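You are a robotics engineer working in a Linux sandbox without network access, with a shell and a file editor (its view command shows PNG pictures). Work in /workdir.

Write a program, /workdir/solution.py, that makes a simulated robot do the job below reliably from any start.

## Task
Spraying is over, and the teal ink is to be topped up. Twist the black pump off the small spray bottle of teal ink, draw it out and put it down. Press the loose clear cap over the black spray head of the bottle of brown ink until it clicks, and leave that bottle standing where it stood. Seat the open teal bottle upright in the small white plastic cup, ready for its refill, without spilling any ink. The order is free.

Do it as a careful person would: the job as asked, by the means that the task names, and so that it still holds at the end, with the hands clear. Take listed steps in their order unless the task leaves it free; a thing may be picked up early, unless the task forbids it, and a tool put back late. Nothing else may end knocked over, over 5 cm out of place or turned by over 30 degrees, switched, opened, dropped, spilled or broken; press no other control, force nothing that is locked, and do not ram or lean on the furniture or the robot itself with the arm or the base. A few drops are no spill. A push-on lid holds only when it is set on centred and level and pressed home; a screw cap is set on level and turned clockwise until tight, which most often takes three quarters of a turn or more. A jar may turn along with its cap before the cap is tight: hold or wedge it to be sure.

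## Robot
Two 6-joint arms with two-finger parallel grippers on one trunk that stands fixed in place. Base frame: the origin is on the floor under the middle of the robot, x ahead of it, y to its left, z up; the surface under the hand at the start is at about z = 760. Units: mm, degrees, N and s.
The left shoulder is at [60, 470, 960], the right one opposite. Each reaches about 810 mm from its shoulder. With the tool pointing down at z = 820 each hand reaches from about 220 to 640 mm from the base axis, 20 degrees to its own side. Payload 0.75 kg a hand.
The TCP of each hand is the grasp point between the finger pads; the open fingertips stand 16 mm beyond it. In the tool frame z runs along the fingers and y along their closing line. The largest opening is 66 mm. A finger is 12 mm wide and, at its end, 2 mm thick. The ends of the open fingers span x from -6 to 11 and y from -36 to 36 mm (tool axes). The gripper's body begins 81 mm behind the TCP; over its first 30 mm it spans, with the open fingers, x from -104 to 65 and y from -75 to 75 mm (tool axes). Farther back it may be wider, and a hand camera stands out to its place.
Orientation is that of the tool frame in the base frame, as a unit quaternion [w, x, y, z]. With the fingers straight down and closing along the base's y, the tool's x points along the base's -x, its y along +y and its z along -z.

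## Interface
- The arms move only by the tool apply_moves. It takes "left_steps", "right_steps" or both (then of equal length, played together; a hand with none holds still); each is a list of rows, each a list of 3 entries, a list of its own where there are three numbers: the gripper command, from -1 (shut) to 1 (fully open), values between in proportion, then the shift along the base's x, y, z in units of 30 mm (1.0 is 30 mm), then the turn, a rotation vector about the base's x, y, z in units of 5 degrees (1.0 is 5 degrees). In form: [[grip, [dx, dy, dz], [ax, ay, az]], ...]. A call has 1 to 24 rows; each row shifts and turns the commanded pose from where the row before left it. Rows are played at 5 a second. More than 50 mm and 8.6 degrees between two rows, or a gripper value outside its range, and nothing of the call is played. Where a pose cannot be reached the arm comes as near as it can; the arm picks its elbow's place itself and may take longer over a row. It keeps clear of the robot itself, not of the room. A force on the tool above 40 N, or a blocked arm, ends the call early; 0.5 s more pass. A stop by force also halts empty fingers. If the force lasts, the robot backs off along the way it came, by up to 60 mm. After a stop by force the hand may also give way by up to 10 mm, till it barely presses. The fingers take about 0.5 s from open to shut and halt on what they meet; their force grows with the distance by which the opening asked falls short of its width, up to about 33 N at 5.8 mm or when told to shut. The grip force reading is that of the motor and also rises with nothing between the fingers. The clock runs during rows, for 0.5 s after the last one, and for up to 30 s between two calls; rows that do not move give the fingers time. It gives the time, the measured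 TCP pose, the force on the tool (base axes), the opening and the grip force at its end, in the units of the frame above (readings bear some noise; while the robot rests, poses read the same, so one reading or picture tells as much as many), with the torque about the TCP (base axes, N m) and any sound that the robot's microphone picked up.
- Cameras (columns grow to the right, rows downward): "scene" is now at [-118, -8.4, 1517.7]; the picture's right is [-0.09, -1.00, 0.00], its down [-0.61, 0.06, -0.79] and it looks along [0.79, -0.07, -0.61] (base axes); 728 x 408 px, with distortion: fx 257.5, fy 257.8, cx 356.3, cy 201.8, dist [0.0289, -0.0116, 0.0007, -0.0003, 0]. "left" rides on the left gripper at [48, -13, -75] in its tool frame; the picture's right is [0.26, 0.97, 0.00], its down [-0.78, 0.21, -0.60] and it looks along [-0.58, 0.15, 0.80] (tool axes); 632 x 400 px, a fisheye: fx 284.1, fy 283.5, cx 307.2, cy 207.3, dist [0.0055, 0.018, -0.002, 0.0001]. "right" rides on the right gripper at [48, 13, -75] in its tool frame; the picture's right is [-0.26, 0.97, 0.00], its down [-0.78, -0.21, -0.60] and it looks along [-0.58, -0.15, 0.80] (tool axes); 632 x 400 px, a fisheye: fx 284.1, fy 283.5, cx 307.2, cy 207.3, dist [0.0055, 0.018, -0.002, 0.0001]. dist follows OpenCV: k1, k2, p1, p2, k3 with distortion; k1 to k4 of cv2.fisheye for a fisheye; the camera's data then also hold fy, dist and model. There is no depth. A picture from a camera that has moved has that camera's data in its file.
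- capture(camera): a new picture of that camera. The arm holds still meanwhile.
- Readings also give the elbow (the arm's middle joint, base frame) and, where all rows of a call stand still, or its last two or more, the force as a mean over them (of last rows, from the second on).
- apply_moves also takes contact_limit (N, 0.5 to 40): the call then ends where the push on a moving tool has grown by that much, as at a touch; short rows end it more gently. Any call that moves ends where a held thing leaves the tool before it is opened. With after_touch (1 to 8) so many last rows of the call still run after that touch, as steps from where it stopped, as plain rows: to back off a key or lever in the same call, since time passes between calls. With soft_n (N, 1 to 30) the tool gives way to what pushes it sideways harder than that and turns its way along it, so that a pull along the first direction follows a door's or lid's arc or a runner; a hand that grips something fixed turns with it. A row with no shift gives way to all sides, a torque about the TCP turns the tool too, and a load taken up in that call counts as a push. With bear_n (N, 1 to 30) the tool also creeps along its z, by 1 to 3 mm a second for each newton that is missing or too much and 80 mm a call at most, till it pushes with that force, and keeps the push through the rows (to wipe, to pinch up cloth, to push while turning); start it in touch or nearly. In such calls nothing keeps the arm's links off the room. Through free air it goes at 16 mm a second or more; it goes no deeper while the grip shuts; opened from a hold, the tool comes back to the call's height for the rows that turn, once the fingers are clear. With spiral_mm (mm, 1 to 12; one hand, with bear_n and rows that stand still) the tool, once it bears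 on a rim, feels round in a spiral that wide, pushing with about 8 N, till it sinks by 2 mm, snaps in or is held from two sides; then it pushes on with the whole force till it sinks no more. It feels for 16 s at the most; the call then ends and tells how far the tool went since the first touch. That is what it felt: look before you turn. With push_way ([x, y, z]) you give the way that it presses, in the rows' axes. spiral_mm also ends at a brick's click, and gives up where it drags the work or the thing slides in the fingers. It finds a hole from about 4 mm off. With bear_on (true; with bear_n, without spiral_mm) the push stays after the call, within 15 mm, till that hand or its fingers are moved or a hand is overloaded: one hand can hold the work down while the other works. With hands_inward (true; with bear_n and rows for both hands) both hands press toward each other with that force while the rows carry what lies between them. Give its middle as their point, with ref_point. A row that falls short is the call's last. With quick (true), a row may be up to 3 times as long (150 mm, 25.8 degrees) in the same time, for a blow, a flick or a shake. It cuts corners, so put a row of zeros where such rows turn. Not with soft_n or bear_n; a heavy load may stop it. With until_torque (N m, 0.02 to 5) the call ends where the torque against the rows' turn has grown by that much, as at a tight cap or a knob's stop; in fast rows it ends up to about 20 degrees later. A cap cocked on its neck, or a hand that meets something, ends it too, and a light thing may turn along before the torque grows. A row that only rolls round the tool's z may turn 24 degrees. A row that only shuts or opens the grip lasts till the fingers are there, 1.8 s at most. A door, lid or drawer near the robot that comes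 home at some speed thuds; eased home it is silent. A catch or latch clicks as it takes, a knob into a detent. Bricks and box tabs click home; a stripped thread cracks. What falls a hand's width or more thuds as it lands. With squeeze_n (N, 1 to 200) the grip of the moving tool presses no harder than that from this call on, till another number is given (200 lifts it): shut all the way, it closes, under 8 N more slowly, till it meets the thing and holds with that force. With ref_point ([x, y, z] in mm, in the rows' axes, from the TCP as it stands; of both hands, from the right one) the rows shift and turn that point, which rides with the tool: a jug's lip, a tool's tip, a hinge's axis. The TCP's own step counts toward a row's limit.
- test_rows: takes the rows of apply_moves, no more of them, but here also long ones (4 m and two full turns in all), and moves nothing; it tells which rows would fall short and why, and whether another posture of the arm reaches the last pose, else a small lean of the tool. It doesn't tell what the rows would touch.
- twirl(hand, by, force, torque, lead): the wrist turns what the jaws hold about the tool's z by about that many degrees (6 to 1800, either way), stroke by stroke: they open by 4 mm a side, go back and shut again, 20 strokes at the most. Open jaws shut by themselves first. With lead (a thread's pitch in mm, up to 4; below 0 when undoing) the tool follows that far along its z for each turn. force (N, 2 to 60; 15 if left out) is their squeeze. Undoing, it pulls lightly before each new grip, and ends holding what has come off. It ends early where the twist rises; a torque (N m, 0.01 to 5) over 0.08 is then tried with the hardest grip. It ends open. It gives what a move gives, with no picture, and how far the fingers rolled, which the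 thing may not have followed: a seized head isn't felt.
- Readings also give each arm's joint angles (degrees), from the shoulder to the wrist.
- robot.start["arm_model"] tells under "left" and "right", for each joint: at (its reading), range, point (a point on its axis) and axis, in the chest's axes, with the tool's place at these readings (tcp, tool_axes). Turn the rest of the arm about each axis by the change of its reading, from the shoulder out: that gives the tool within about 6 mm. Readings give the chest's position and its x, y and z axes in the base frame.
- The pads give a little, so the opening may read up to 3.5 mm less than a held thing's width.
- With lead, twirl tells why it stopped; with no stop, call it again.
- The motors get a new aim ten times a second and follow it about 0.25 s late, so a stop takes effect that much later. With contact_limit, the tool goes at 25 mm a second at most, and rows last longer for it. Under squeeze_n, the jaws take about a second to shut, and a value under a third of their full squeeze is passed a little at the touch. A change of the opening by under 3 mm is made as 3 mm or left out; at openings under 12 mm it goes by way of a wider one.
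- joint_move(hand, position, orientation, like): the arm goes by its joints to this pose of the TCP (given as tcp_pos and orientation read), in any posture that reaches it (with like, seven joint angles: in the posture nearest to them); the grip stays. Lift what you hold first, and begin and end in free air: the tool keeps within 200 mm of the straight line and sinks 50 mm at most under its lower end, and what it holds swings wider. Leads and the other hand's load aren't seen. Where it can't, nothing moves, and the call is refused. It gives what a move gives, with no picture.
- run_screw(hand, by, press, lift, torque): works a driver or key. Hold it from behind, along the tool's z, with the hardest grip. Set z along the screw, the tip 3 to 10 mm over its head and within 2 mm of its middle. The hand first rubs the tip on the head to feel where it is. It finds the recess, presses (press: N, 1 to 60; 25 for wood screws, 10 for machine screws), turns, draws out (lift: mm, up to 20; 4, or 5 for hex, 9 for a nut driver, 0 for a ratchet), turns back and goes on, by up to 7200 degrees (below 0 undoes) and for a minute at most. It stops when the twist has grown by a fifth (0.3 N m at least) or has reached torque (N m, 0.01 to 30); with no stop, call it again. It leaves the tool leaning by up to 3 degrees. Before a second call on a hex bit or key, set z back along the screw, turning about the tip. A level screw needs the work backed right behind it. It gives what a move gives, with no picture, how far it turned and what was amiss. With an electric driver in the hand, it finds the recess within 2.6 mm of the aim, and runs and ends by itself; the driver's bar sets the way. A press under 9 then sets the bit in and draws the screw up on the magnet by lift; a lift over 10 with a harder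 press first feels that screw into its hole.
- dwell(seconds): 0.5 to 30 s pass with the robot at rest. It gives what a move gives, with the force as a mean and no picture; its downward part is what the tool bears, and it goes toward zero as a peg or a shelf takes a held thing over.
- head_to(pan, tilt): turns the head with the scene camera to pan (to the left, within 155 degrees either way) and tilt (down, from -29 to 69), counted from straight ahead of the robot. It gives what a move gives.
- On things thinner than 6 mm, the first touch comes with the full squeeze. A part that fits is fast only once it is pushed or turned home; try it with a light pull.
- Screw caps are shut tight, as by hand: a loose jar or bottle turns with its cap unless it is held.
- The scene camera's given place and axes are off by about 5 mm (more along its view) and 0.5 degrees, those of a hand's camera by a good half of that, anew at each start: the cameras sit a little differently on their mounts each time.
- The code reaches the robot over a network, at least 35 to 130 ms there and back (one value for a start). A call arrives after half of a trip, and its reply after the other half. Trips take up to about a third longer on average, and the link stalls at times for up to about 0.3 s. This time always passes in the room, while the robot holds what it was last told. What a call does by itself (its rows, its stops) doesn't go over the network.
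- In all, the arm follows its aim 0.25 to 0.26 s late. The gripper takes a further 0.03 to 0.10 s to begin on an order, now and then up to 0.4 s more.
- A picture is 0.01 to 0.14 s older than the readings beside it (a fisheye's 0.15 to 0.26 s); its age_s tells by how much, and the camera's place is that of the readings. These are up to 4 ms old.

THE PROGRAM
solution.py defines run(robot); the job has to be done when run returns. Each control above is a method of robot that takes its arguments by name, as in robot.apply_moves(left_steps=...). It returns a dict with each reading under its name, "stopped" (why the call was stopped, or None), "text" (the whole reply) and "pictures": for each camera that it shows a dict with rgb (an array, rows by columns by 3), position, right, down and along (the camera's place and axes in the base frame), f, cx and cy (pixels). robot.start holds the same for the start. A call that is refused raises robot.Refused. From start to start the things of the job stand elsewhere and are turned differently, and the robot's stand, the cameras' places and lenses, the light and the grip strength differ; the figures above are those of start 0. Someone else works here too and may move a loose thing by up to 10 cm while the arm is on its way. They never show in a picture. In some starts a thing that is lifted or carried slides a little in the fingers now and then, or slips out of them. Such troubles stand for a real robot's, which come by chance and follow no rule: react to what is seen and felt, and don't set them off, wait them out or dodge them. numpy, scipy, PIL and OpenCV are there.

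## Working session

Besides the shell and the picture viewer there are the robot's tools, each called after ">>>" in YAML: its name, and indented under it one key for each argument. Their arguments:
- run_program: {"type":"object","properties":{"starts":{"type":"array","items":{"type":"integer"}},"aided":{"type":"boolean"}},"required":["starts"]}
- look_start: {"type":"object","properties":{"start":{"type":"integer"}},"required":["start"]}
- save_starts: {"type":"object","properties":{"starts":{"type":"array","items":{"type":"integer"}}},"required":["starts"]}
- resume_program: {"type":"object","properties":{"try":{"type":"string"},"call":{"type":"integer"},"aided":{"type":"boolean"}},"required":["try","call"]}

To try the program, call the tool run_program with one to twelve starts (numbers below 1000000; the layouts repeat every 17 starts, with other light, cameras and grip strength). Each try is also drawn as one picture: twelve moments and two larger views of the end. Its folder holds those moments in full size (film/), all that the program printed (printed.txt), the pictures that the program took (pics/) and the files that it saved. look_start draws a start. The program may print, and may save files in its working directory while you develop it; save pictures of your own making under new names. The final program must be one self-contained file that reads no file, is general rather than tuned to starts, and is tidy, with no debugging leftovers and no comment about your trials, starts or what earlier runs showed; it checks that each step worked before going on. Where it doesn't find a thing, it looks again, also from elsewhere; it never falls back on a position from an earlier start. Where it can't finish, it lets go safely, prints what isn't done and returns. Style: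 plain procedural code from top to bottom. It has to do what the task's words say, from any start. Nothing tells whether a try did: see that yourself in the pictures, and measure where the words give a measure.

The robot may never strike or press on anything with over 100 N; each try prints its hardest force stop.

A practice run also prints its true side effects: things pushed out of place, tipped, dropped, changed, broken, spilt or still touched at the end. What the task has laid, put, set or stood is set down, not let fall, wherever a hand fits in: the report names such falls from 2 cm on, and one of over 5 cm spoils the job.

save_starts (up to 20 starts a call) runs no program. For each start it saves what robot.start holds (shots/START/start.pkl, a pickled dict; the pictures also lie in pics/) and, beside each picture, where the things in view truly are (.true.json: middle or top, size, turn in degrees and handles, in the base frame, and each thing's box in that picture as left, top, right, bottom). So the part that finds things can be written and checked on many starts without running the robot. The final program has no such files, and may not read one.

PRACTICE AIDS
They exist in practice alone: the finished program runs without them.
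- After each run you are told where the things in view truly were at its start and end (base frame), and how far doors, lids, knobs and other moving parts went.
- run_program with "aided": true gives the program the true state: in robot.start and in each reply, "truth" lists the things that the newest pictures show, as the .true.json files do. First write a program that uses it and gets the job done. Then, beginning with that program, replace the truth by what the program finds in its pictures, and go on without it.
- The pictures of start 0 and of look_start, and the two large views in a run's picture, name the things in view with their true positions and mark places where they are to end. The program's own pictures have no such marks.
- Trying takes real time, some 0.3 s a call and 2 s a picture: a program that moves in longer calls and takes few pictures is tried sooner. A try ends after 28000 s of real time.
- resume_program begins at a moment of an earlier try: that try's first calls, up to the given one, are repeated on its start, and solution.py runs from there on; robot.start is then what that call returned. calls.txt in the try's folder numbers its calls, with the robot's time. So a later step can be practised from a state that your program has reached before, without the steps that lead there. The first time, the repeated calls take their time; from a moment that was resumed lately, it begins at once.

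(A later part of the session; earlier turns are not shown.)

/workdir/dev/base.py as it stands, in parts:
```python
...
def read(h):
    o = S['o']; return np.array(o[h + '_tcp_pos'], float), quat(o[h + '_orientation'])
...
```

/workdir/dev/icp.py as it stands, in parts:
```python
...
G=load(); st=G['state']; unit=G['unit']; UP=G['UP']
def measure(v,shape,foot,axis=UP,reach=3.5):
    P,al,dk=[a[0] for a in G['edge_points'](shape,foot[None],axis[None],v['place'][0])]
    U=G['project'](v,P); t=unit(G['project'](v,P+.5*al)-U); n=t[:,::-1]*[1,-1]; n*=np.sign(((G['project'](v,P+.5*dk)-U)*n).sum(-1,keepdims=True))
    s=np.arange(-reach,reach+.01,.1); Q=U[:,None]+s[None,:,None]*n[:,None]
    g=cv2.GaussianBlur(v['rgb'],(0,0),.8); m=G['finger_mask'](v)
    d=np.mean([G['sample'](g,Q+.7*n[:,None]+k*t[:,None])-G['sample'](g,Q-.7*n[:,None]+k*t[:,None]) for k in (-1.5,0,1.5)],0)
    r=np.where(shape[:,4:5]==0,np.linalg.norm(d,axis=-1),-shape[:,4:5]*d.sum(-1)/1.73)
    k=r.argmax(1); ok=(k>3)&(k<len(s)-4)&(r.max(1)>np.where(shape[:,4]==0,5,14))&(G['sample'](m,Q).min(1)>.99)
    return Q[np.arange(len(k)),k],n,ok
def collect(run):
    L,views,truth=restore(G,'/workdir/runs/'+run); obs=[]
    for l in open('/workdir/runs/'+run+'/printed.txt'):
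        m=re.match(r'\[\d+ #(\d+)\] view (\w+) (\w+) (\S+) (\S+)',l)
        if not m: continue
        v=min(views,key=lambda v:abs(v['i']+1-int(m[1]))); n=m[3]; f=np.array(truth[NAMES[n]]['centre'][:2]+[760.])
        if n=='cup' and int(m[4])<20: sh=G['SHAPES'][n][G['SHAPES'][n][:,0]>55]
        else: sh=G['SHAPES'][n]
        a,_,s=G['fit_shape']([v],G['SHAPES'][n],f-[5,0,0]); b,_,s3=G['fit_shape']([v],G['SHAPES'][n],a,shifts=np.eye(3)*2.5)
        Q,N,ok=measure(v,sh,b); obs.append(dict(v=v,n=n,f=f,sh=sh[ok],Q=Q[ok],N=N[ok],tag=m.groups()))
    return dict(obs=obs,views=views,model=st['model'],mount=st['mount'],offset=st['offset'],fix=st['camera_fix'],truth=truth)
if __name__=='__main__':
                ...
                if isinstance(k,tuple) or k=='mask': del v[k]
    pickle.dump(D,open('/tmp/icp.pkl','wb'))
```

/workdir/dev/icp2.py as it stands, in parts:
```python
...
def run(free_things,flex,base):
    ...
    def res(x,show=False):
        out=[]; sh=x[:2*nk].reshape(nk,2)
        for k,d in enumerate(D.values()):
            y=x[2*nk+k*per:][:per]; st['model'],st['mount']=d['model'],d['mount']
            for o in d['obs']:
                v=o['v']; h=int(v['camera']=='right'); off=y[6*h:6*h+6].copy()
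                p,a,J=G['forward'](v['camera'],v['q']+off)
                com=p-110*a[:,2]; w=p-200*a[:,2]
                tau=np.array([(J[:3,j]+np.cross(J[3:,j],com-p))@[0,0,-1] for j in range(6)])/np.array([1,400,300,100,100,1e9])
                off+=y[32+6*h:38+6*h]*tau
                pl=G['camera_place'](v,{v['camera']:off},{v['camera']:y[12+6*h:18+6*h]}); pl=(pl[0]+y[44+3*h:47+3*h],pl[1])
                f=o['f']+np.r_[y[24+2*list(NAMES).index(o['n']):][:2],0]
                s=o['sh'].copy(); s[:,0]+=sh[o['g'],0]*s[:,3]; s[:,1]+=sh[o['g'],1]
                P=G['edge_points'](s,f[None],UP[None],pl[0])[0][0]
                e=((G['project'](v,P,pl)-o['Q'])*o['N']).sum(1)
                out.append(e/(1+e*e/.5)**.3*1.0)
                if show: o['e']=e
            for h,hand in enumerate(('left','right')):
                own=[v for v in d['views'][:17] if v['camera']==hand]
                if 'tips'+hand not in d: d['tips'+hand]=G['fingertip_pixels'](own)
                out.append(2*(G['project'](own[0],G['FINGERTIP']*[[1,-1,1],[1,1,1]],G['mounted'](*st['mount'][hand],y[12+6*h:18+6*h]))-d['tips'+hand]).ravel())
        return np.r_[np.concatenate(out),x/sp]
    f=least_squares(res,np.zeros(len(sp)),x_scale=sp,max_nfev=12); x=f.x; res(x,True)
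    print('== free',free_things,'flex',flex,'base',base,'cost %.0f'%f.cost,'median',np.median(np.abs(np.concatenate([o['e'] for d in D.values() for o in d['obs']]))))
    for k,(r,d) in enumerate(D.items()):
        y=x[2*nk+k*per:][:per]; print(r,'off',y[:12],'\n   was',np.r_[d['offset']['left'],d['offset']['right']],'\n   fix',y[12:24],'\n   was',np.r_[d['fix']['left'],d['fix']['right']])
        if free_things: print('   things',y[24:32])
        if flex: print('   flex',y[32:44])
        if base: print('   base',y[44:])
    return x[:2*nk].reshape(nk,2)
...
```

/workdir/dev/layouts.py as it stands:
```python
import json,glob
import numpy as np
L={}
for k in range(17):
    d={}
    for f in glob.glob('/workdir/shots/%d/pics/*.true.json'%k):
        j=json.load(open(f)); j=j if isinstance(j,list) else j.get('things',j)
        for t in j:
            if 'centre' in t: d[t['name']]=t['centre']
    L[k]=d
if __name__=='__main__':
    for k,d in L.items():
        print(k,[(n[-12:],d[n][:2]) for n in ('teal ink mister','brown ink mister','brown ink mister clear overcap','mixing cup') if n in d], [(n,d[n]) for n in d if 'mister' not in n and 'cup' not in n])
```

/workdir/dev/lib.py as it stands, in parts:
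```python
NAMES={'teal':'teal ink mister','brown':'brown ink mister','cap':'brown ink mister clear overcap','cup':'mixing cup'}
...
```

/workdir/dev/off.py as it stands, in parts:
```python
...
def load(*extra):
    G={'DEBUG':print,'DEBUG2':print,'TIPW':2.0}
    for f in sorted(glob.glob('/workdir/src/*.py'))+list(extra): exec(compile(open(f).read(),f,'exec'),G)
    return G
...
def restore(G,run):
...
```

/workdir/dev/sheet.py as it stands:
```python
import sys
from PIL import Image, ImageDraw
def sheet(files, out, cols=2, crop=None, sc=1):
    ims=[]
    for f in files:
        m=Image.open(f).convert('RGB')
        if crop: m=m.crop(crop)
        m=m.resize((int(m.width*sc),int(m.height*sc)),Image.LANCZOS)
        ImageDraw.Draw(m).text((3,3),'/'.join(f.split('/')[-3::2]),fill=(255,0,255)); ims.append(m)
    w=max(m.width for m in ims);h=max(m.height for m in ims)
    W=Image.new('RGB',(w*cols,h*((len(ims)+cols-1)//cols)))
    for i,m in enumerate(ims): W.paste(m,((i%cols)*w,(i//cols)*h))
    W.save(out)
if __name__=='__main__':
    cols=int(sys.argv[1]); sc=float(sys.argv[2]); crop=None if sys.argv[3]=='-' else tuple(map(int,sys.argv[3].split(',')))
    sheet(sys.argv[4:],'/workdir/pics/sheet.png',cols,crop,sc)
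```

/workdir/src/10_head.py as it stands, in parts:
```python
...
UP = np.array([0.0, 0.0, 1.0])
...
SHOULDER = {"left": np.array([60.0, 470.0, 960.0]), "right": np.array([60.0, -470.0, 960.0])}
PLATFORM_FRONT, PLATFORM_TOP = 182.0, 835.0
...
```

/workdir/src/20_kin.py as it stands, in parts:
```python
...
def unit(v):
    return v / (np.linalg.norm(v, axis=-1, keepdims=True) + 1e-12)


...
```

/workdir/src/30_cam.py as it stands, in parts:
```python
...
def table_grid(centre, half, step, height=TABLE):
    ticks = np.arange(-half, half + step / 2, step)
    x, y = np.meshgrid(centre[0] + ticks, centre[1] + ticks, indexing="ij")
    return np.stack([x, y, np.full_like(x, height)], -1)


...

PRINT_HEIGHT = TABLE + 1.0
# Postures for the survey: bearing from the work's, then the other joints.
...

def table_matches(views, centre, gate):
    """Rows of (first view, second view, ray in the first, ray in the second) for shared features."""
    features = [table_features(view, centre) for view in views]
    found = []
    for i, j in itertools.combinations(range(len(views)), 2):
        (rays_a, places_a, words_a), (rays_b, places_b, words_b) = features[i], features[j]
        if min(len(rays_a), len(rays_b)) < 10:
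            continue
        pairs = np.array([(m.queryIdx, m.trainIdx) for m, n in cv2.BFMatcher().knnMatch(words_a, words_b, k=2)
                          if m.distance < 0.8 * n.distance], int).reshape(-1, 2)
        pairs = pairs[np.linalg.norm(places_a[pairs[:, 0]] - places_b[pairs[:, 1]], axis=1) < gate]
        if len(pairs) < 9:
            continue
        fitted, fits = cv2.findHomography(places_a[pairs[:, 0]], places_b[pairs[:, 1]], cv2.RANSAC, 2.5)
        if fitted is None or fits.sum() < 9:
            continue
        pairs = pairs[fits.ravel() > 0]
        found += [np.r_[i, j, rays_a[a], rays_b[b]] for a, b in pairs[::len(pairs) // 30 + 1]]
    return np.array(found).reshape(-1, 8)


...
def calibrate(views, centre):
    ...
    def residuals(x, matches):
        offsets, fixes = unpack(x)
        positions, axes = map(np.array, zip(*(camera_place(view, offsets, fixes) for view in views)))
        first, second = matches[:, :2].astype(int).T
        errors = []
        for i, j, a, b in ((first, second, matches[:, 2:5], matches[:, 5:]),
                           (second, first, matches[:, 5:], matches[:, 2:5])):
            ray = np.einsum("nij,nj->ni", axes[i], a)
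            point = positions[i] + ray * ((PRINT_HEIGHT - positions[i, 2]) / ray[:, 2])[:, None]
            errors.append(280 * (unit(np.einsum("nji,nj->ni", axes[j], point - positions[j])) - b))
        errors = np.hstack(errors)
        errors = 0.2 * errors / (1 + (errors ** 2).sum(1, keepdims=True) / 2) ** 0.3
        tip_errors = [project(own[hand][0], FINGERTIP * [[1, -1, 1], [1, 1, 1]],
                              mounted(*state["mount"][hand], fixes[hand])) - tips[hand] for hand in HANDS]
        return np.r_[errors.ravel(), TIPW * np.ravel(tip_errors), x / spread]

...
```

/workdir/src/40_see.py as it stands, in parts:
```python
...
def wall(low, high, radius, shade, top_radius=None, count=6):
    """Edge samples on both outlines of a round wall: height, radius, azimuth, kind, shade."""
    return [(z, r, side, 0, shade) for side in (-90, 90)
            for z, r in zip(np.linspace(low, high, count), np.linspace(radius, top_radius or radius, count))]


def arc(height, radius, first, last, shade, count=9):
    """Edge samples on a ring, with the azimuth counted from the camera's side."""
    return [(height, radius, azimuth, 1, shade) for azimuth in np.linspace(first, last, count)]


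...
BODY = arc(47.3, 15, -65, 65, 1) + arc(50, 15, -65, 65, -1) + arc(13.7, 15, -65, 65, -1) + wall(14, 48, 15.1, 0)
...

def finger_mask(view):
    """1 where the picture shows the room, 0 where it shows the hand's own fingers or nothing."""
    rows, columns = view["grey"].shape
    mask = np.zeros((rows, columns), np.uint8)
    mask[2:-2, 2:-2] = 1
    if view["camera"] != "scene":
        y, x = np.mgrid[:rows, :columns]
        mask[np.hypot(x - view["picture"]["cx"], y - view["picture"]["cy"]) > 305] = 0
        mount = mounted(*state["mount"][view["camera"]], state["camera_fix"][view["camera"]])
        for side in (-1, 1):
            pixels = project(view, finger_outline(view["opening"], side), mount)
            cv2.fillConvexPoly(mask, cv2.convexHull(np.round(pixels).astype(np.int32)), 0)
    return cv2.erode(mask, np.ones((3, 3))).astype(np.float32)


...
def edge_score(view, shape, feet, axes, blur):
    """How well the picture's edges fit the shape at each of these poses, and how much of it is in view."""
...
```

```bash
cd /workdir && python3 - <<'EOF'
p=open('src/40_see.py').read()
a=p.index('BODY ='); b=p.index('def finger_mask')
p=p[:a]+'''BODY = arc(47.6, 15.2, -65, 65, 1) + arc(50, 15, -65, 65, -1) + arc(14.4, 15.2, -65, 65, -1) + wall(14, 48, 15.1, 0)
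COLLAR = wall(66.5, 79.5, 13.6, 1, count=8) + arc(65.3, 13.4, -70, 70, 1, 11)
HEAD = wall(94, 103, 7, 1) + arc(104.5, 6.4, 110, 250, -1)
SHAPES = {name: np.array(samples) for name, samples in {
    "brown": BODY + COLLAR + HEAD + wall(82, 87, 10.1, 1, count=3),
    "teal": BODY + COLLAR + HEAD + wall(84, 110, 11.3, 0, count=4) + arc(111.5, 10.7, 110, 250, 0, 6),
    "cap": wall(2, 29, 11.4, 0, count=12) + arc(0, 11.1, -75, 75, 0, 10) + arc(30.6, 11.1, 0, 345, 0, 24),
    "cup": wall(6, 52, 23.9, 0, 31.3, 8) + arc(55.8, 31.1, 0, 348, 0, 30) + arc(0.5, 23.2, -60, 60, 0, 6),
}.items()}


'''+p[b:]
open('src/40_see.py','w').write(p)
EOF
cd dev && cat > cal2.py <<'EOF'
from icp import *
from scipy.spatial.transform import Rotation as Rot
D=pickle.load(open('/tmp/icp.pkl','rb'))
HANDS=('left','right'); cams=HANDS+('scene',)
def place(v,x):
    P=x[:30].reshape(5,6); off=dict(zip(HANDS,P[:2])); fix=dict(zip(cams,P[2:]))
    p,a=G['camera_place'](v,off,fix)
    if v['camera']=='scene': return p,a
    R=G['turn']([x[31],x[32],0]); c=np.array([60,0,960.]); s=1 if v['camera']=='left' else -1
    return c+R@(p-c)+[0,0,x[30]]+s*x[33:36],R@a
def calib(d,chest,base,sigh):
    views=d['views'][:17]; M=d['M']; own={h:[v for v in views if v['camera']==h] for h in HANDS}
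    sp=np.r_[[1.0,.7,.7,2.5,2.5,2.5]*2,[2,2,2,.3,.3,.3]*2,[4,4,6,.5,.5,.5],np.array([3,.4,.4])*chest+1e-4,np.array([2,2,2])*base+1e-4]
    f,s=M[:,:2].astype(int).T
    def res(x):
        pos,ax=map(np.array,zip(*(place(v,x) for v in views)))
        ra=np.einsum('nij,nj->ni',ax[f],M[:,2:5]); rb=np.einsum('nij,nj->ni',ax[s],M[:,5:])
        def err(h):
            pa=pos[f]+ra*((h-pos[f,2])/ra[:,2])[:,None]; pb=pos[s]+rb*((h-pos[s,2])/rb[:,2])[:,None]
            return 280*np.hstack([unit(pa-pos[s])-rb,unit(pb-pos[f])-ra])
        e=err(761.); g=err(762.)-e
        w=1/(1+(e**2).sum(1,keepdims=True)/2)**.3
        if sigh:
            gn=unit(g); along=(e*gn).sum(1,keepdims=True); perp=e-along*gn
            k=1/np.sqrt(1+(sigh*np.linalg.norm(g,axis=1,keepdims=True)/.4)**2); along=along*k
            e=np.hstack([perp/(1+(perp**2).sum(1,keepdims=True)/.5)**.35, along/(1+along**2/.25)**.4])
        else: e=e*w
        tips=[G['project'](own[h][0],G['FINGERTIP']*[[1,-1,1],[1,1,1]],G['mounted'](*st['mount'][h],x[12+6*k:18+6*k]))-d['tips'][h] for k,h in enumerate(HANDS)]
        return np.r_[W*e.ravel(),2*np.ravel(tips),x/sp]
    x0=np.r_[d['offset']['left'],d['offset']['right'],d['fix']['left'],d['fix']['right'],d['fix']['scene'],np.zeros(6)]
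    r=least_squares(res,x0,x_scale=sp,max_nfev=25); return r.x,r.cost
def evaluate(d,x):
    rows=[]
    for o in d['obs']:
        v=o['v']; pl=place(v,x)
        def res(y):
            P=G['edge_points'](o['sh2'],(o['f']+np.r_[y,0][:3])[None],UP[None],pl[0])[0][0]
            return ((G['project'](v,P,pl)-o['Q2'])*o['N2']).sum(1)
        y=least_squares(res,np.array([-4.,0,0]),loss='soft_l1',f_scale=.4).x
        y2=least_squares(res,y[:2],loss='soft_l1',f_scale=.4).x
        rows.append(np.r_[y,y2,list(NAMES).index(o['n']),v['camera']=='left',int(o['tag'][3])])
    R=np.array(rows); dev=R[:,3:5].copy(); dev3=R[:,:3].copy()
    for k in range(4): m=R[:,5]==k; dev[m]-=dev[m].mean(0); dev3[m]-=dev3[m].mean(0)
    lo=R[:,7]>50
    print('     2dof scatter',dev[~lo].std(0),'L-R',dev[(R[:,6]==1)&~lo].mean(0)-dev[(R[:,6]==0)&~lo].mean(0),'z(side) L',R[lo&(R[:,6]==1),2].round(1),'R',R[lo&(R[:,6]==0),2].round(1),'shift',[R[(R[:,5]==k)&~lo,3:5].mean(0).round(1) for k in range(4)])
for r,d in D.items():
    st['model'],st['mount'],st['offset'],st['camera_fix']=d['model'],d['mount'],d['offset'],d['fix']
    c=np.mean([d['truth'][NAMES[n]]['centre'] for n in ('teal','brown')],0)+[100,100,0]
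    d['M']=G['table_matches'](d['views'][:17],c,12); d['tips']={h:G['fingertip_pixels']([v for v in d['views'][:17] if v['camera']==h]) for h in HANDS}
    for o in d['obs']:
        sh=G['SHAPES'][o['n']]; v=o['v']
        if o['n']=='cup' and int(o['tag'][3])<20: sh=sh[sh[:,0]>55]
        a,_,s=G['fit_shape']([v],G['SHAPES'][o['n']],o['f']-[5,0,0]); b,_,s3=G['fit_shape']([v],G['SHAPES'][o['n']],a,shifts=np.eye(3)*2.5)
        Q,N,ok=measure(v,sh,b,reach=2.2); o.update(sh2=sh[ok],Q2=Q[ok],N2=N[ok])
    for W,chest,base,sigh in [(.2,0,0,0),(.2,1,0,0),(.2,1,1,0),(.5,0,0,.5),(.5,1,0,.5),(.5,1,1,.5)]:
        x,c=calib(d,chest,base,sigh); print(r,W,chest,base,sigh,'cost %.0f'%c,x[:3],x[6:9],x[30:]); evaluate(d,x)
EOF
time python3 cal2.py
```

```text
008_start0 0.2 0 0 0 cost 42 [ 0.14  0.35 -0.62] [ 1.1   0.36 -0.06] [ 0. -0.  0.  0. -0. -0.]
     2dof scatter [0.64 0.45] L-R [-0.38  0.24] z(side) L [-1.9 -1.2 -0.5 -0.3 -0.7 -0.4] R [-1.2 -1.3 -0.5] shift [array([-3. ,  0.4]), array([-3.8,  1. ]), array([-4.3,  0.9]), array([-3.4,  0.9])]
008_start0 0.2 1 0 0 cost 38 [ 0.1   0.43 -0.66] [1.11 0.21 0.02] [ 0.6  -0.41  0.07  0.   -0.    0.  ]
     2dof scatter [0.64 0.56] L-R [0.33 0.22] z(side) L [-1.3 -1.4 -1.1 -1.2 -2.5 -2.3] R [0.7 0.4 0.4] shift [array([-2.8,  0.2]), array([-3.6,  0.7]), array([-4.4,  0.3]), array([-4.1,  0.6])]
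008_start0 0.2 1 1 0 cost 37 [ 0.07  0.51 -0.64] [0.98 0.19 0.03] [ 0.19 -0.42 -0.    0.48 -1.03  0.72]
     2dof scatter [0.6  0.52] L-R [ 0.26 -0.16] z(side) L [-1.6 -1.6 -1.3 -1.3 -2.4 -2.3] R [0.2 0.  0. ] shift [array([-2.6,  0.2]), array([-3. ,  0.4]), array([-3.7, -0.1]), array([-3.5, -0.1])]
008_start0 0.5 0 0 0.5 cost 114 [ 0.08  0.43 -0.65] [ 1.13  0.29 -0.01] [-0. -0.  0.  0. -0. -0.]
     2dof scatter [0.68 0.49] L-R [-0.13  0.27] z(side) L [-2.7 -1.8 -1.2 -0.8 -1.1 -0.9] R [-1.1 -1.2 -0.3] shift [array([-3. ,  0.7]), array([-3.5,  1.5]), array([-4.1,  1.5]), array([-3.2,  1.4])]
008_start0 0.5 1 0 0.5 cost 102 [ 0.06  0.47 -0.68] [1.13 0.17 0.05] [ 0.63 -0.46  0.08  0.   -0.    0.  ]
     2dof scatter [0.72 0.64] L-R [0.5  0.17] z(side) L [-1.4 -1.7 -1.4 -1.5 -2.8 -2.7] R [0.9 0.6 0.6] shift [array([-2.7,  0.3]), array([-3.4,  0.9]), array([-4.3,  0.4]), array([-4. ,  0.7])]
008_start0 0.5 1 1 0.5 cost 99 [ 0.06  0.62 -0.66] [0.97 0.08 0.04] [ 0.2  -0.51  0.01  0.65 -1.05  1.76]
     2dof scatter [0.61 0.52] L-R [ 0.4  -0.23] z(side) L [-1.6 -1.6 -1.4 -1.3 -2.5 -2.5] R [ 0.1 -0.1 -0.1] shift [array([-2.5,  0.1]), array([-2.8,  0.3]), array([-3.6, -0.2]), array([-3.4, -0.2])]
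008_start9 0.2 0 0 0 cost 51 [-0.71  0.2  -0.34] [-0.58  0.    0.29] [-0. -0.  0.  0. -0. -0.]
     2dof scatter [0.8  0.66] L-R [ 0.11 -0.77] z(side) L [-3.1 -1.8 -1.4 -1.2 -0.8 -1.2 -0.5] R [-1.5 -1.7 -1.8 -0.8 -1.6] shift [array([-7.7,  1.1]), array([-7.4,  0.4]), array([-7.8,  0.2]), array([-6.6, -0.8])]
008_start9 0.2 1 0 0 cost 47 [-0.74  0.05 -0.37] [-0.58 -0.25  0.3 ] [-0.83 -0.28  0.22  0.    0.   -0.  ]
     2dof scatter [0.81 0.88] L-R [ 0.33 -0.74] z(side) L [-2.3 -2.  -2.1 -2.  -1.8 -2.6 -2.3] R [-1.  -1.1 -1.4 -0.5 -1.6] shift [array([-7.8,  0.7]), array([-7.5,  0.2]), array([-8.2, -0.2]), array([-7.5, -0.9])]
008_start9 0.2 1 1 0 cost 47 [-0.58 -0.02 -0.37] [-0.63 -0.24  0.3 ] [-0.49 -0.28  0.28  0.82  0.77 -0.56]
     2dof scatter [0.78 0.8 ] L-R [ 0.4  -0.48] z(side) L [-2.  -1.9 -1.9 -1.9 -1.7 -2.6 -2.3] R [-0.6 -0.7 -1.1 -0.1 -1.2] shift [array([-8.4, -0.2]), array([-8. , -0.5]), array([-8.5, -0.6]), array([-7.5, -1.3])]
008_start9 0.5 0 0 0.5 cost 123 [-0.75  0.22 -0.34] [-0.58 -0.04  0.33] [-0. -0.  0.  0. -0. -0.]
     2dof scatter [0.79 0.68] L-R [ 0.18 -0.82] z(side) L [-3.3 -2.  -1.9 -1.4 -1.2 -1.4 -1. ] R [-1.5 -1.6 -1.6 -0.6 -1.3] shift [array([-7.4,  1.2]), array([-6.9,  0.7]), array([-7.4,  0.5]), array([-6.2, -0.5])]
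008_start9 0.5 1 0 0.5 cost 114 [-0.76  0.06 -0.36] [-0.58 -0.26  0.31] [-0.22 -0.31  0.27  0.    0.   -0.  ]
     2dof scatter [0.78 0.88] L-R [ 0.39 -0.84] z(side) L [-2.2 -2.  -2.2 -1.9 -1.9 -2.7 -2.4] R [-0.8 -0.8 -1.2 -0.2 -1.3] shift [array([-7.6,  0.7]), array([-7.3,  0.3]), array([-8.1, -0.1]), array([-7.4, -0.9])]
008_start9 0.5 1 1 0.5 cost 113 [-0.53 -0.06 -0.35] [-0.58 -0.34  0.32] [ 0.5  -0.34  0.44  0.85  1.59 -0.23]
     2dof scatter [0.67 0.66] L-R [ 0.44 -0.34] z(side) L [-1.3 -1.4 -1.6 -1.4 -1.4 -2.4 -2.2] R [-0.3 -0.3 -0.7  0.6 -0.6] shift [array([-8.5, -0.6]), array([-8.2, -0.6]), array([-8.8, -0.5]), array([-7.8, -1.1])]
real	0m47.981s
user	1m9.890s
sys	0m2.201s
```

```bash
cd /workdir && sed -i 's/^PRINT_HEIGHT = TABLE + 1.0/PRINT_HEIGHT = TABLE + 2.0/' src/30_cam.py && cd dev && python3 - <<'EOF'
import pickle,numpy as np
from layouts import L
np.set_printoptions(precision=0,suppress=True)
for k in range(17):
    s=pickle.load(open('/workdir/shots/%d/start.pkl'%k,'rb')); p=s['pictures']['scene']; c=np.array(p['position']); a=np.array(p['along'])
    print(k,s['head pan, tilt'],(c+a*(760-c[2])/a[2])[:2],np.mean([L[k][n][:2] for n in ('teal ink mister','brown ink mister')],0),np.array(s['left_tcp_pos']),np.array(s['right_tcp_pos']))
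EOF
cd .. && python3 dev/sheet.py 2 1.2 - shots/5/pics/000_scene.png shots/6/pics/000_scene.png runs/005_start5/pics/004_scene.png runs/005_start6/pics/004_scene.png runs/005_start3/pics/004_scene.png runs/008_start9/pics/004_scene.png
```

```text
0 [-5.4, 37.6] [ 861. -101.] [420. -75.] [ 272.  101. 1064.] [ 312. -167. 1051.]
1 [-21.0, 49.9] [ 449. -252.] [470. -25.] [ 320.  153. 1053.] [ 280.  -76. 1068.]
2 [10.2, 49.5] [493. 125.] [420. -75.] [ 335.  117. 1048.] [ 334. -120. 1055.]
3 [-6.3, 57.7] [322. -58.] [520. -75.] [ 332.  122. 1027.] [ 371. -192.  999.]
4 [-1.3, 62.9] [227. -10.] [470. -25.] [ 323.  145. 1029.] [ 342.  -91. 1020.]
5 [48.9, 57.4] [147. 406.] [421. 315.] [ 333.  353. 1109.] [289.   9. 997.]
6 [46.6, 27.3] [ 887. 1157.] [633. 527.] [ 380.  435. 1034.] [ 396. -470. 1037.]
7 [12.2, 62.3] [229.  95.] [420. -75.] [ 326.  139. 1040.] [ 334. -120. 1021.]
8 [-1.8, 49.9] [496. -22.] [420. -75.] [ 266.  118. 1094.] [ 269. -109. 1085.]
9 [15.2, 58.7] [287. 135.] [470. -75.] [375. 186. 999.] [ 325. -142. 1060.]
10 [27.3, 51.2] [390. 307.] [470. -25.] [ 300.  189. 1103.] [345. -80. 998.]
11 [-19.7, 41.5] [ 674. -316.] [470. -25.] [ 316.  160. 1052.] [ 324. -141.  999.]
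12 [-21.2, 65.6] [ 154. -140.] [420. -75.] [ 328.  135. 1030.] [ 330. -128.  999.]
13 [-15.2, 50.2] [ 464. -182.] [420. -25.] [ 350.  230. 1063.] [ 278.  -82. 1059.]
14 [19.0, 50.2] [450. 226.] [470. -25.] [ 270.  107. 1063.] [ 276.  -91. 1069.]
15 [12.9, 37.2] [853. 243.] [470. -75.] [ 328.  135. 1022.] [ 273.  -97. 1067.]
16 [18.2, 57.7] [299. 166.] [470. -25.] [ 297.  193. 1111.] [ 340. -100.  997.]
```

View /workdir/pics/sheet.png

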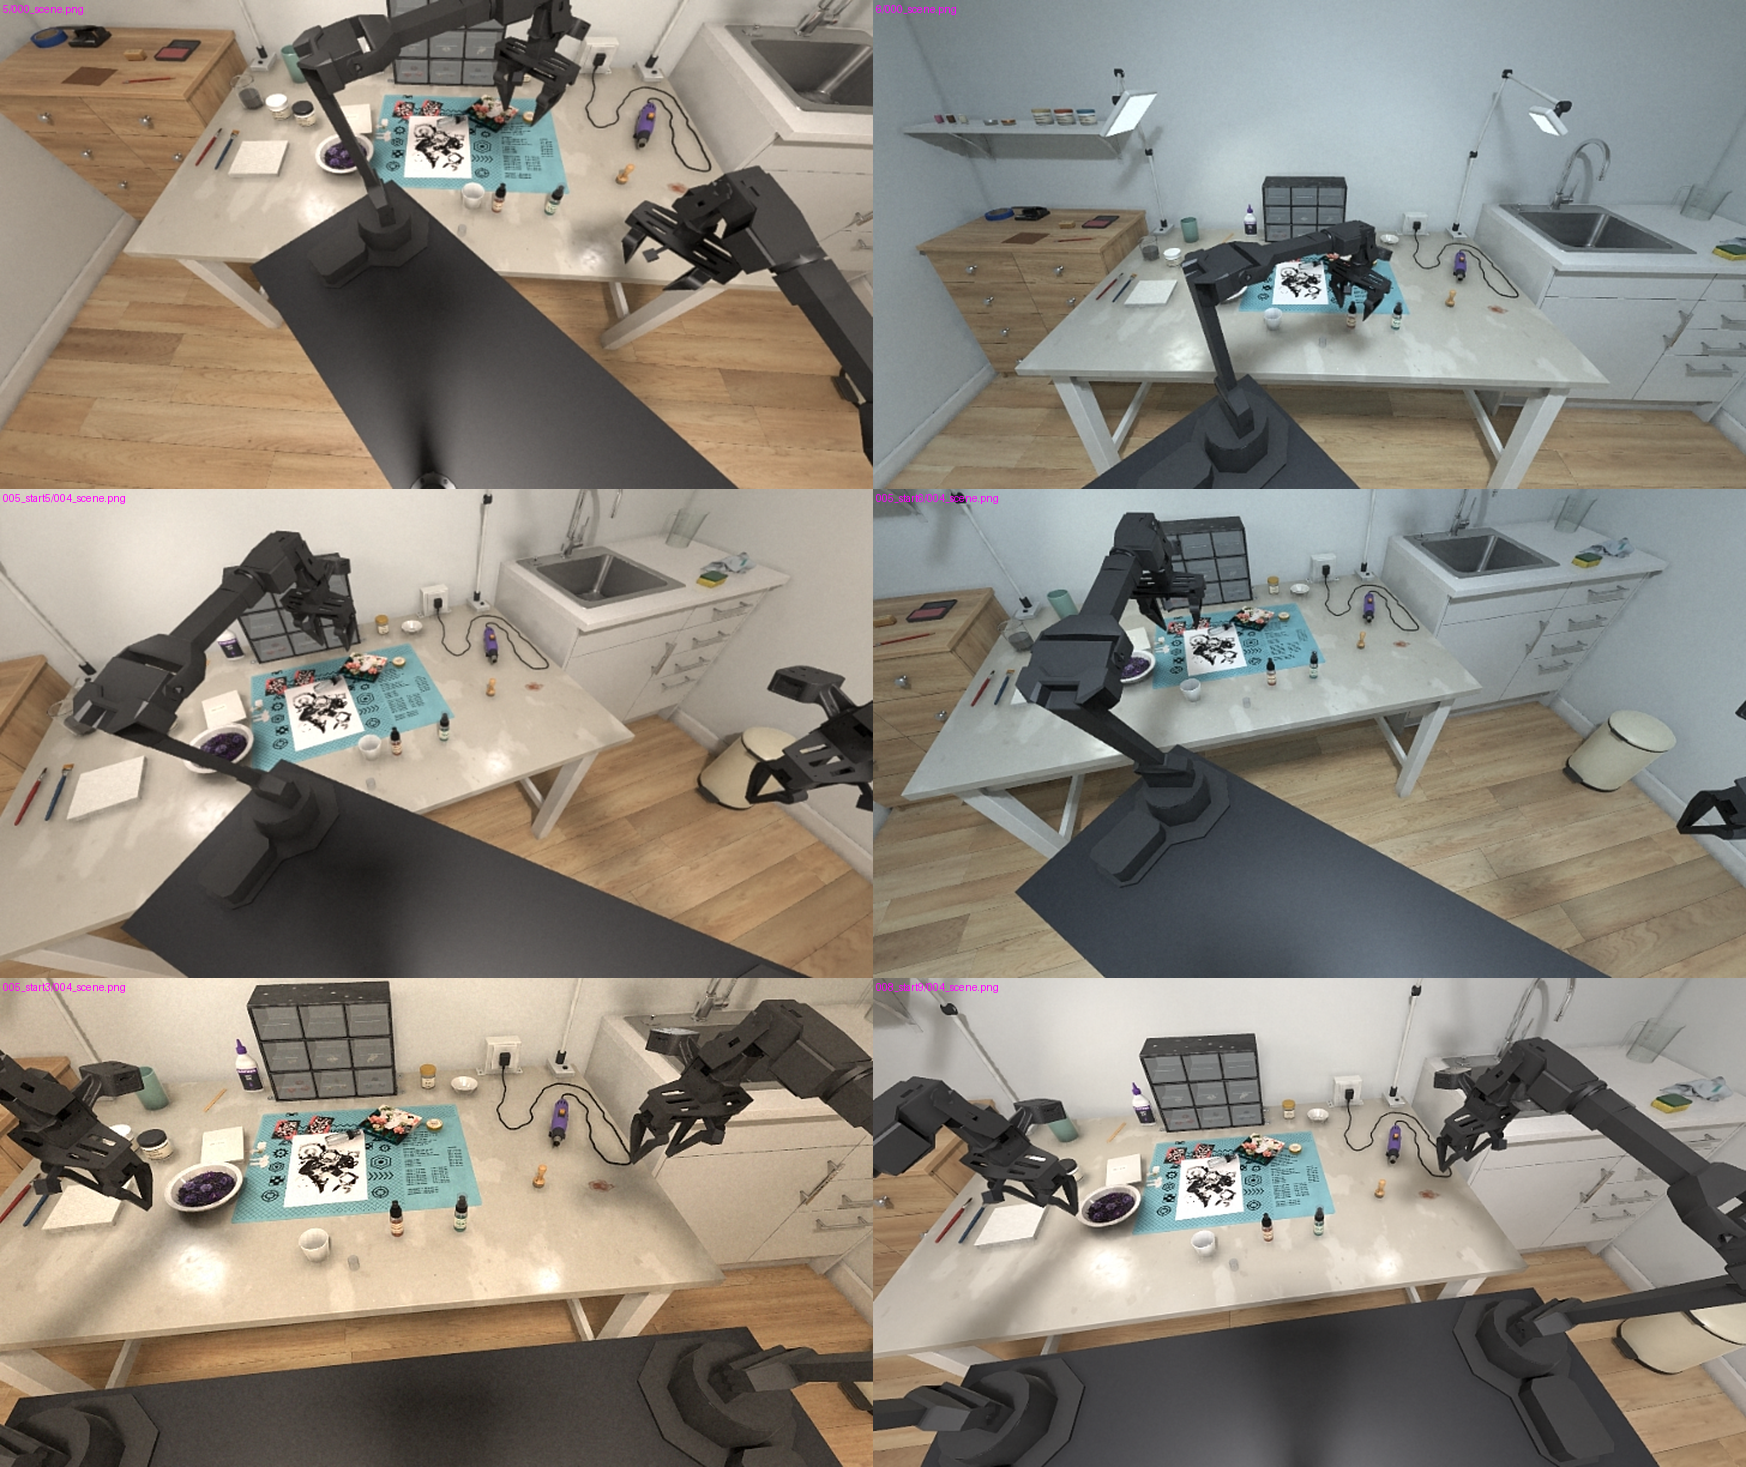

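```bash
cd /workdir && cat >> src/40_see.py <<'EOF'
def mean_score(views, shape, feet, blur):
    """The edge score over the views that show a place; few views count for less."""
    scores, shown = np.array([edge_score(view, shape, feet, UP, blur) for view in views]).transpose(1, 0, 2)
    return scores.sum(0) / (shown.sum(0) + 0.15 * len(views))


def candidates(views, shape, centre, half, step, count):
    """The best few places within reach for a standing shape, by a rough look at a grid."""
    grid = table_grid(centre, half, step)
    reach = np.min([np.linalg.norm((grid - SHOULDER[hand])[..., :2], axis=-1) for hand in HANDS], 0)
    inside = (reach < 780) & (grid[..., 0] > PLATFORM_FRONT)
    scores = np.full(inside.shape, -1.0, np.float32)
    sparse = shape[::len(shape) // 14]
    scores[inside] = np.concatenate([mean_score(views, sparse, feet, 1.5)
                                     for feet in np.array_split(grid[inside], inside.sum() // 3000 + 1)])
    peaks = inside & (scores >= cv2.dilate(scores, np.ones((5, 5))))
    return grid[peaks][np.argsort(-scores[peaks])[:count]]


EOF
cat > dev/wide.py <<'EOF'
from off import *
import time
from ov import NAMES
G=load(); st=G['state']; UP=G['UP']
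for run in sys.argv[1:]:
    L,views,truth=restore(G,'/workdir/runs/'+run); views=views[:17]
    T={n:np.array(truth[NAMES[n]]['centre'][:2]+[760.]) for n in NAMES}; c=np.mean(list(T.values()),0)
    for n in NAMES:
        t=time.time(); sh=G['SHAPES'][n]
        use=sorted(views[1:],key=lambda v:np.linalg.norm(v['place'][0]-c))[:6]
        C=G['candidates'](use,sh,c,380,4.0,40); t1=time.time()-t
        rank=np.nonzero(np.linalg.norm(C-T[n],axis=1)<12)[0]
        loc=G['table_grid']([0,0],3,1.5,0).reshape(-1,3); F=(C[:,None]+loc).reshape(-1,3)
        s=G['mean_score'](views[1:],sh,F,1.0).reshape(len(C),-1); b=s.max(1); P=C+loc[s.argmax(1)]
        o=np.argsort(-b); far=[i for i in o if np.linalg.norm(P[i]-T[n])>20]
        print(run,n,'rank',rank[:1],'best',(P[o[0]]-T[n])[:2],'%.2f'%b[o[0]],'false',[(P[i][:2].round().tolist(),round(float(b[i]),2)) for i in far[:3]],'%.1f %.1fs'%(t1,time.time()-t))
EOF
cd dev && python3 wide.py 005_start0 005_start3 005_start5 005_start6 008_start9
```

```text
005_start0 teal rank [1] best [ -3.25 151.25] 0.91 false [([417.0, 1.0], 0.91), ([301.0, 88.0], -0.01), ([288.0, -10.0], -0.03)] 1.0 1.8s
005_start0 brown rank [0] best [-3.25  1.25] 1.02 false [([417.0, -149.0], 0.81), ([252.0, 416.0], -0.01), ([302.0, 88.0], -0.02)] 1.0 1.5s
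005_start0 cap rank [0] best [-5.25  1.25] 0.85 false [([618.0, 125.0], 0.45), ([418.0, -148.0], 0.38), ([645.0, 157.0], 0.36)] 0.9 1.3s
005_start0 cup rank [0] best [-4.25  2.25] 1.13 false [([560.0, 40.0], 0.33), ([684.0, 315.0], 0.26), ([749.0, 317.0], 0.26)] 1.1 1.4s
005_start3 teal rank [0] best [4.25 7.  ] 0.97 false [([523.0, 6.0], 0.97), ([308.0, -268.0], -0.04), ([300.0, 122.0], -0.04)] 1.0 1.7s
005_start3 brown rank [1] best [2.75 6.5 ] 1.06 false [([524.0, -143.0], 0.95), ([333.0, 210.0], -0.04), ([300.0, 124.0], -0.05)] 1.0 1.6s
005_start3 cap rank [0] best [2.25 5.  ] 1.01 false [([522.0, 6.0], 0.42), ([314.0, -174.0], 0.41), ([724.0, 132.0], 0.41)] 0.9 1.3s
005_start3 cup rank [0] best [2.25 5.5 ] 1.08 false [([543.0, 10.0], 0.28), ([777.0, 316.0], 0.25), ([716.0, 126.0], 0.22)] 1.2 1.5s
005_start5 teal rank [0] best [ 1.25 -5.5 ] 0.70 false [([370.0, 366.0], 0.51), ([226.0, -21.0], -0.08), ([348.0, 166.0], -0.09)] 0.9 1.6s
005_start5 brown rank [1] best [ 107.25 -111.5 ] 0.66 false [([475.0, 256.0], 0.66), ([314.0, 144.0], -0.07), ([495.0, 206.0], -0.08)] 1.0 1.6s
005_start5 cap rank [] best [330.25 353.  ] 0.68 false [([563.0, 728.0], 0.68), ([613.0, 698.0], 0.56), ([479.0, 256.0], 0.5)] 0.9 1.3s
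005_start5 cup rank [] best [243.75 278.5 ] 0.36 false [([574.0, 710.0], 0.36), ([522.0, 728.0], 0.28), ([473.0, 564.0], 0.21)] 1.2 1.5s
005_start6 teal rank [0] best [ 0.   -1.25] 0.91 false [([580.0, 578.0], 0.72), ([480.0, 382.0], -0.06), ([560.0, 338.0], -0.09)] 1.1 1.8s
005_start6 brown rank [1] best [ 107.   -107.25] 0.90 false [([687.0, 473.0], 0.9), ([482.0, 374.0], -0.04), ([548.0, 350.0], -0.08)] 1.1 1.7s
005_start6 cap rank [0] best [ 1.   -0.75] 0.78 false [([582.0, 580.0], 0.44), ([570.0, 832.0], 0.39), ([576.0, 850.0], 0.38)] 1.0 1.4s
005_start6 cup rank [0] best [1.5  0.25] 0.76 false [([578.0, 800.0], 0.25), ([614.0, 745.0], 0.25), ([578.0, 776.0], 0.24)] 1.3 1.6s
008_start9 teal rank [1] best [ -7.75 149.75] 0.90 false [([462.0, -0.0], 0.9), ([373.0, -255.0], -0.04), ([284.0, -321.0], -0.04)] 1.1 1.8s
008_start9 brown rank [0] best [-7.75 -0.25] 1.00 false [([462.0, -148.0], 0.85), ([294.0, -287.0], -0.04), ([278.0, 213.0], -0.04)] 1.1 1.6s
008_start9 cap rank [0] best [-7.25 -0.25] 0.98 false [([461.0, 1.0], 0.39), ([461.0, -151.0], 0.37), ([619.0, 124.0], 0.32)] 1.0 1.4s
008_start9 cup rank [0] best [-6.75 -1.25] 1.05 false [([794.0, 312.0], 0.28), ([483.0, 3.0], 0.27), ([619.0, 323.0], 0.26)] 1.3 1.6s
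```

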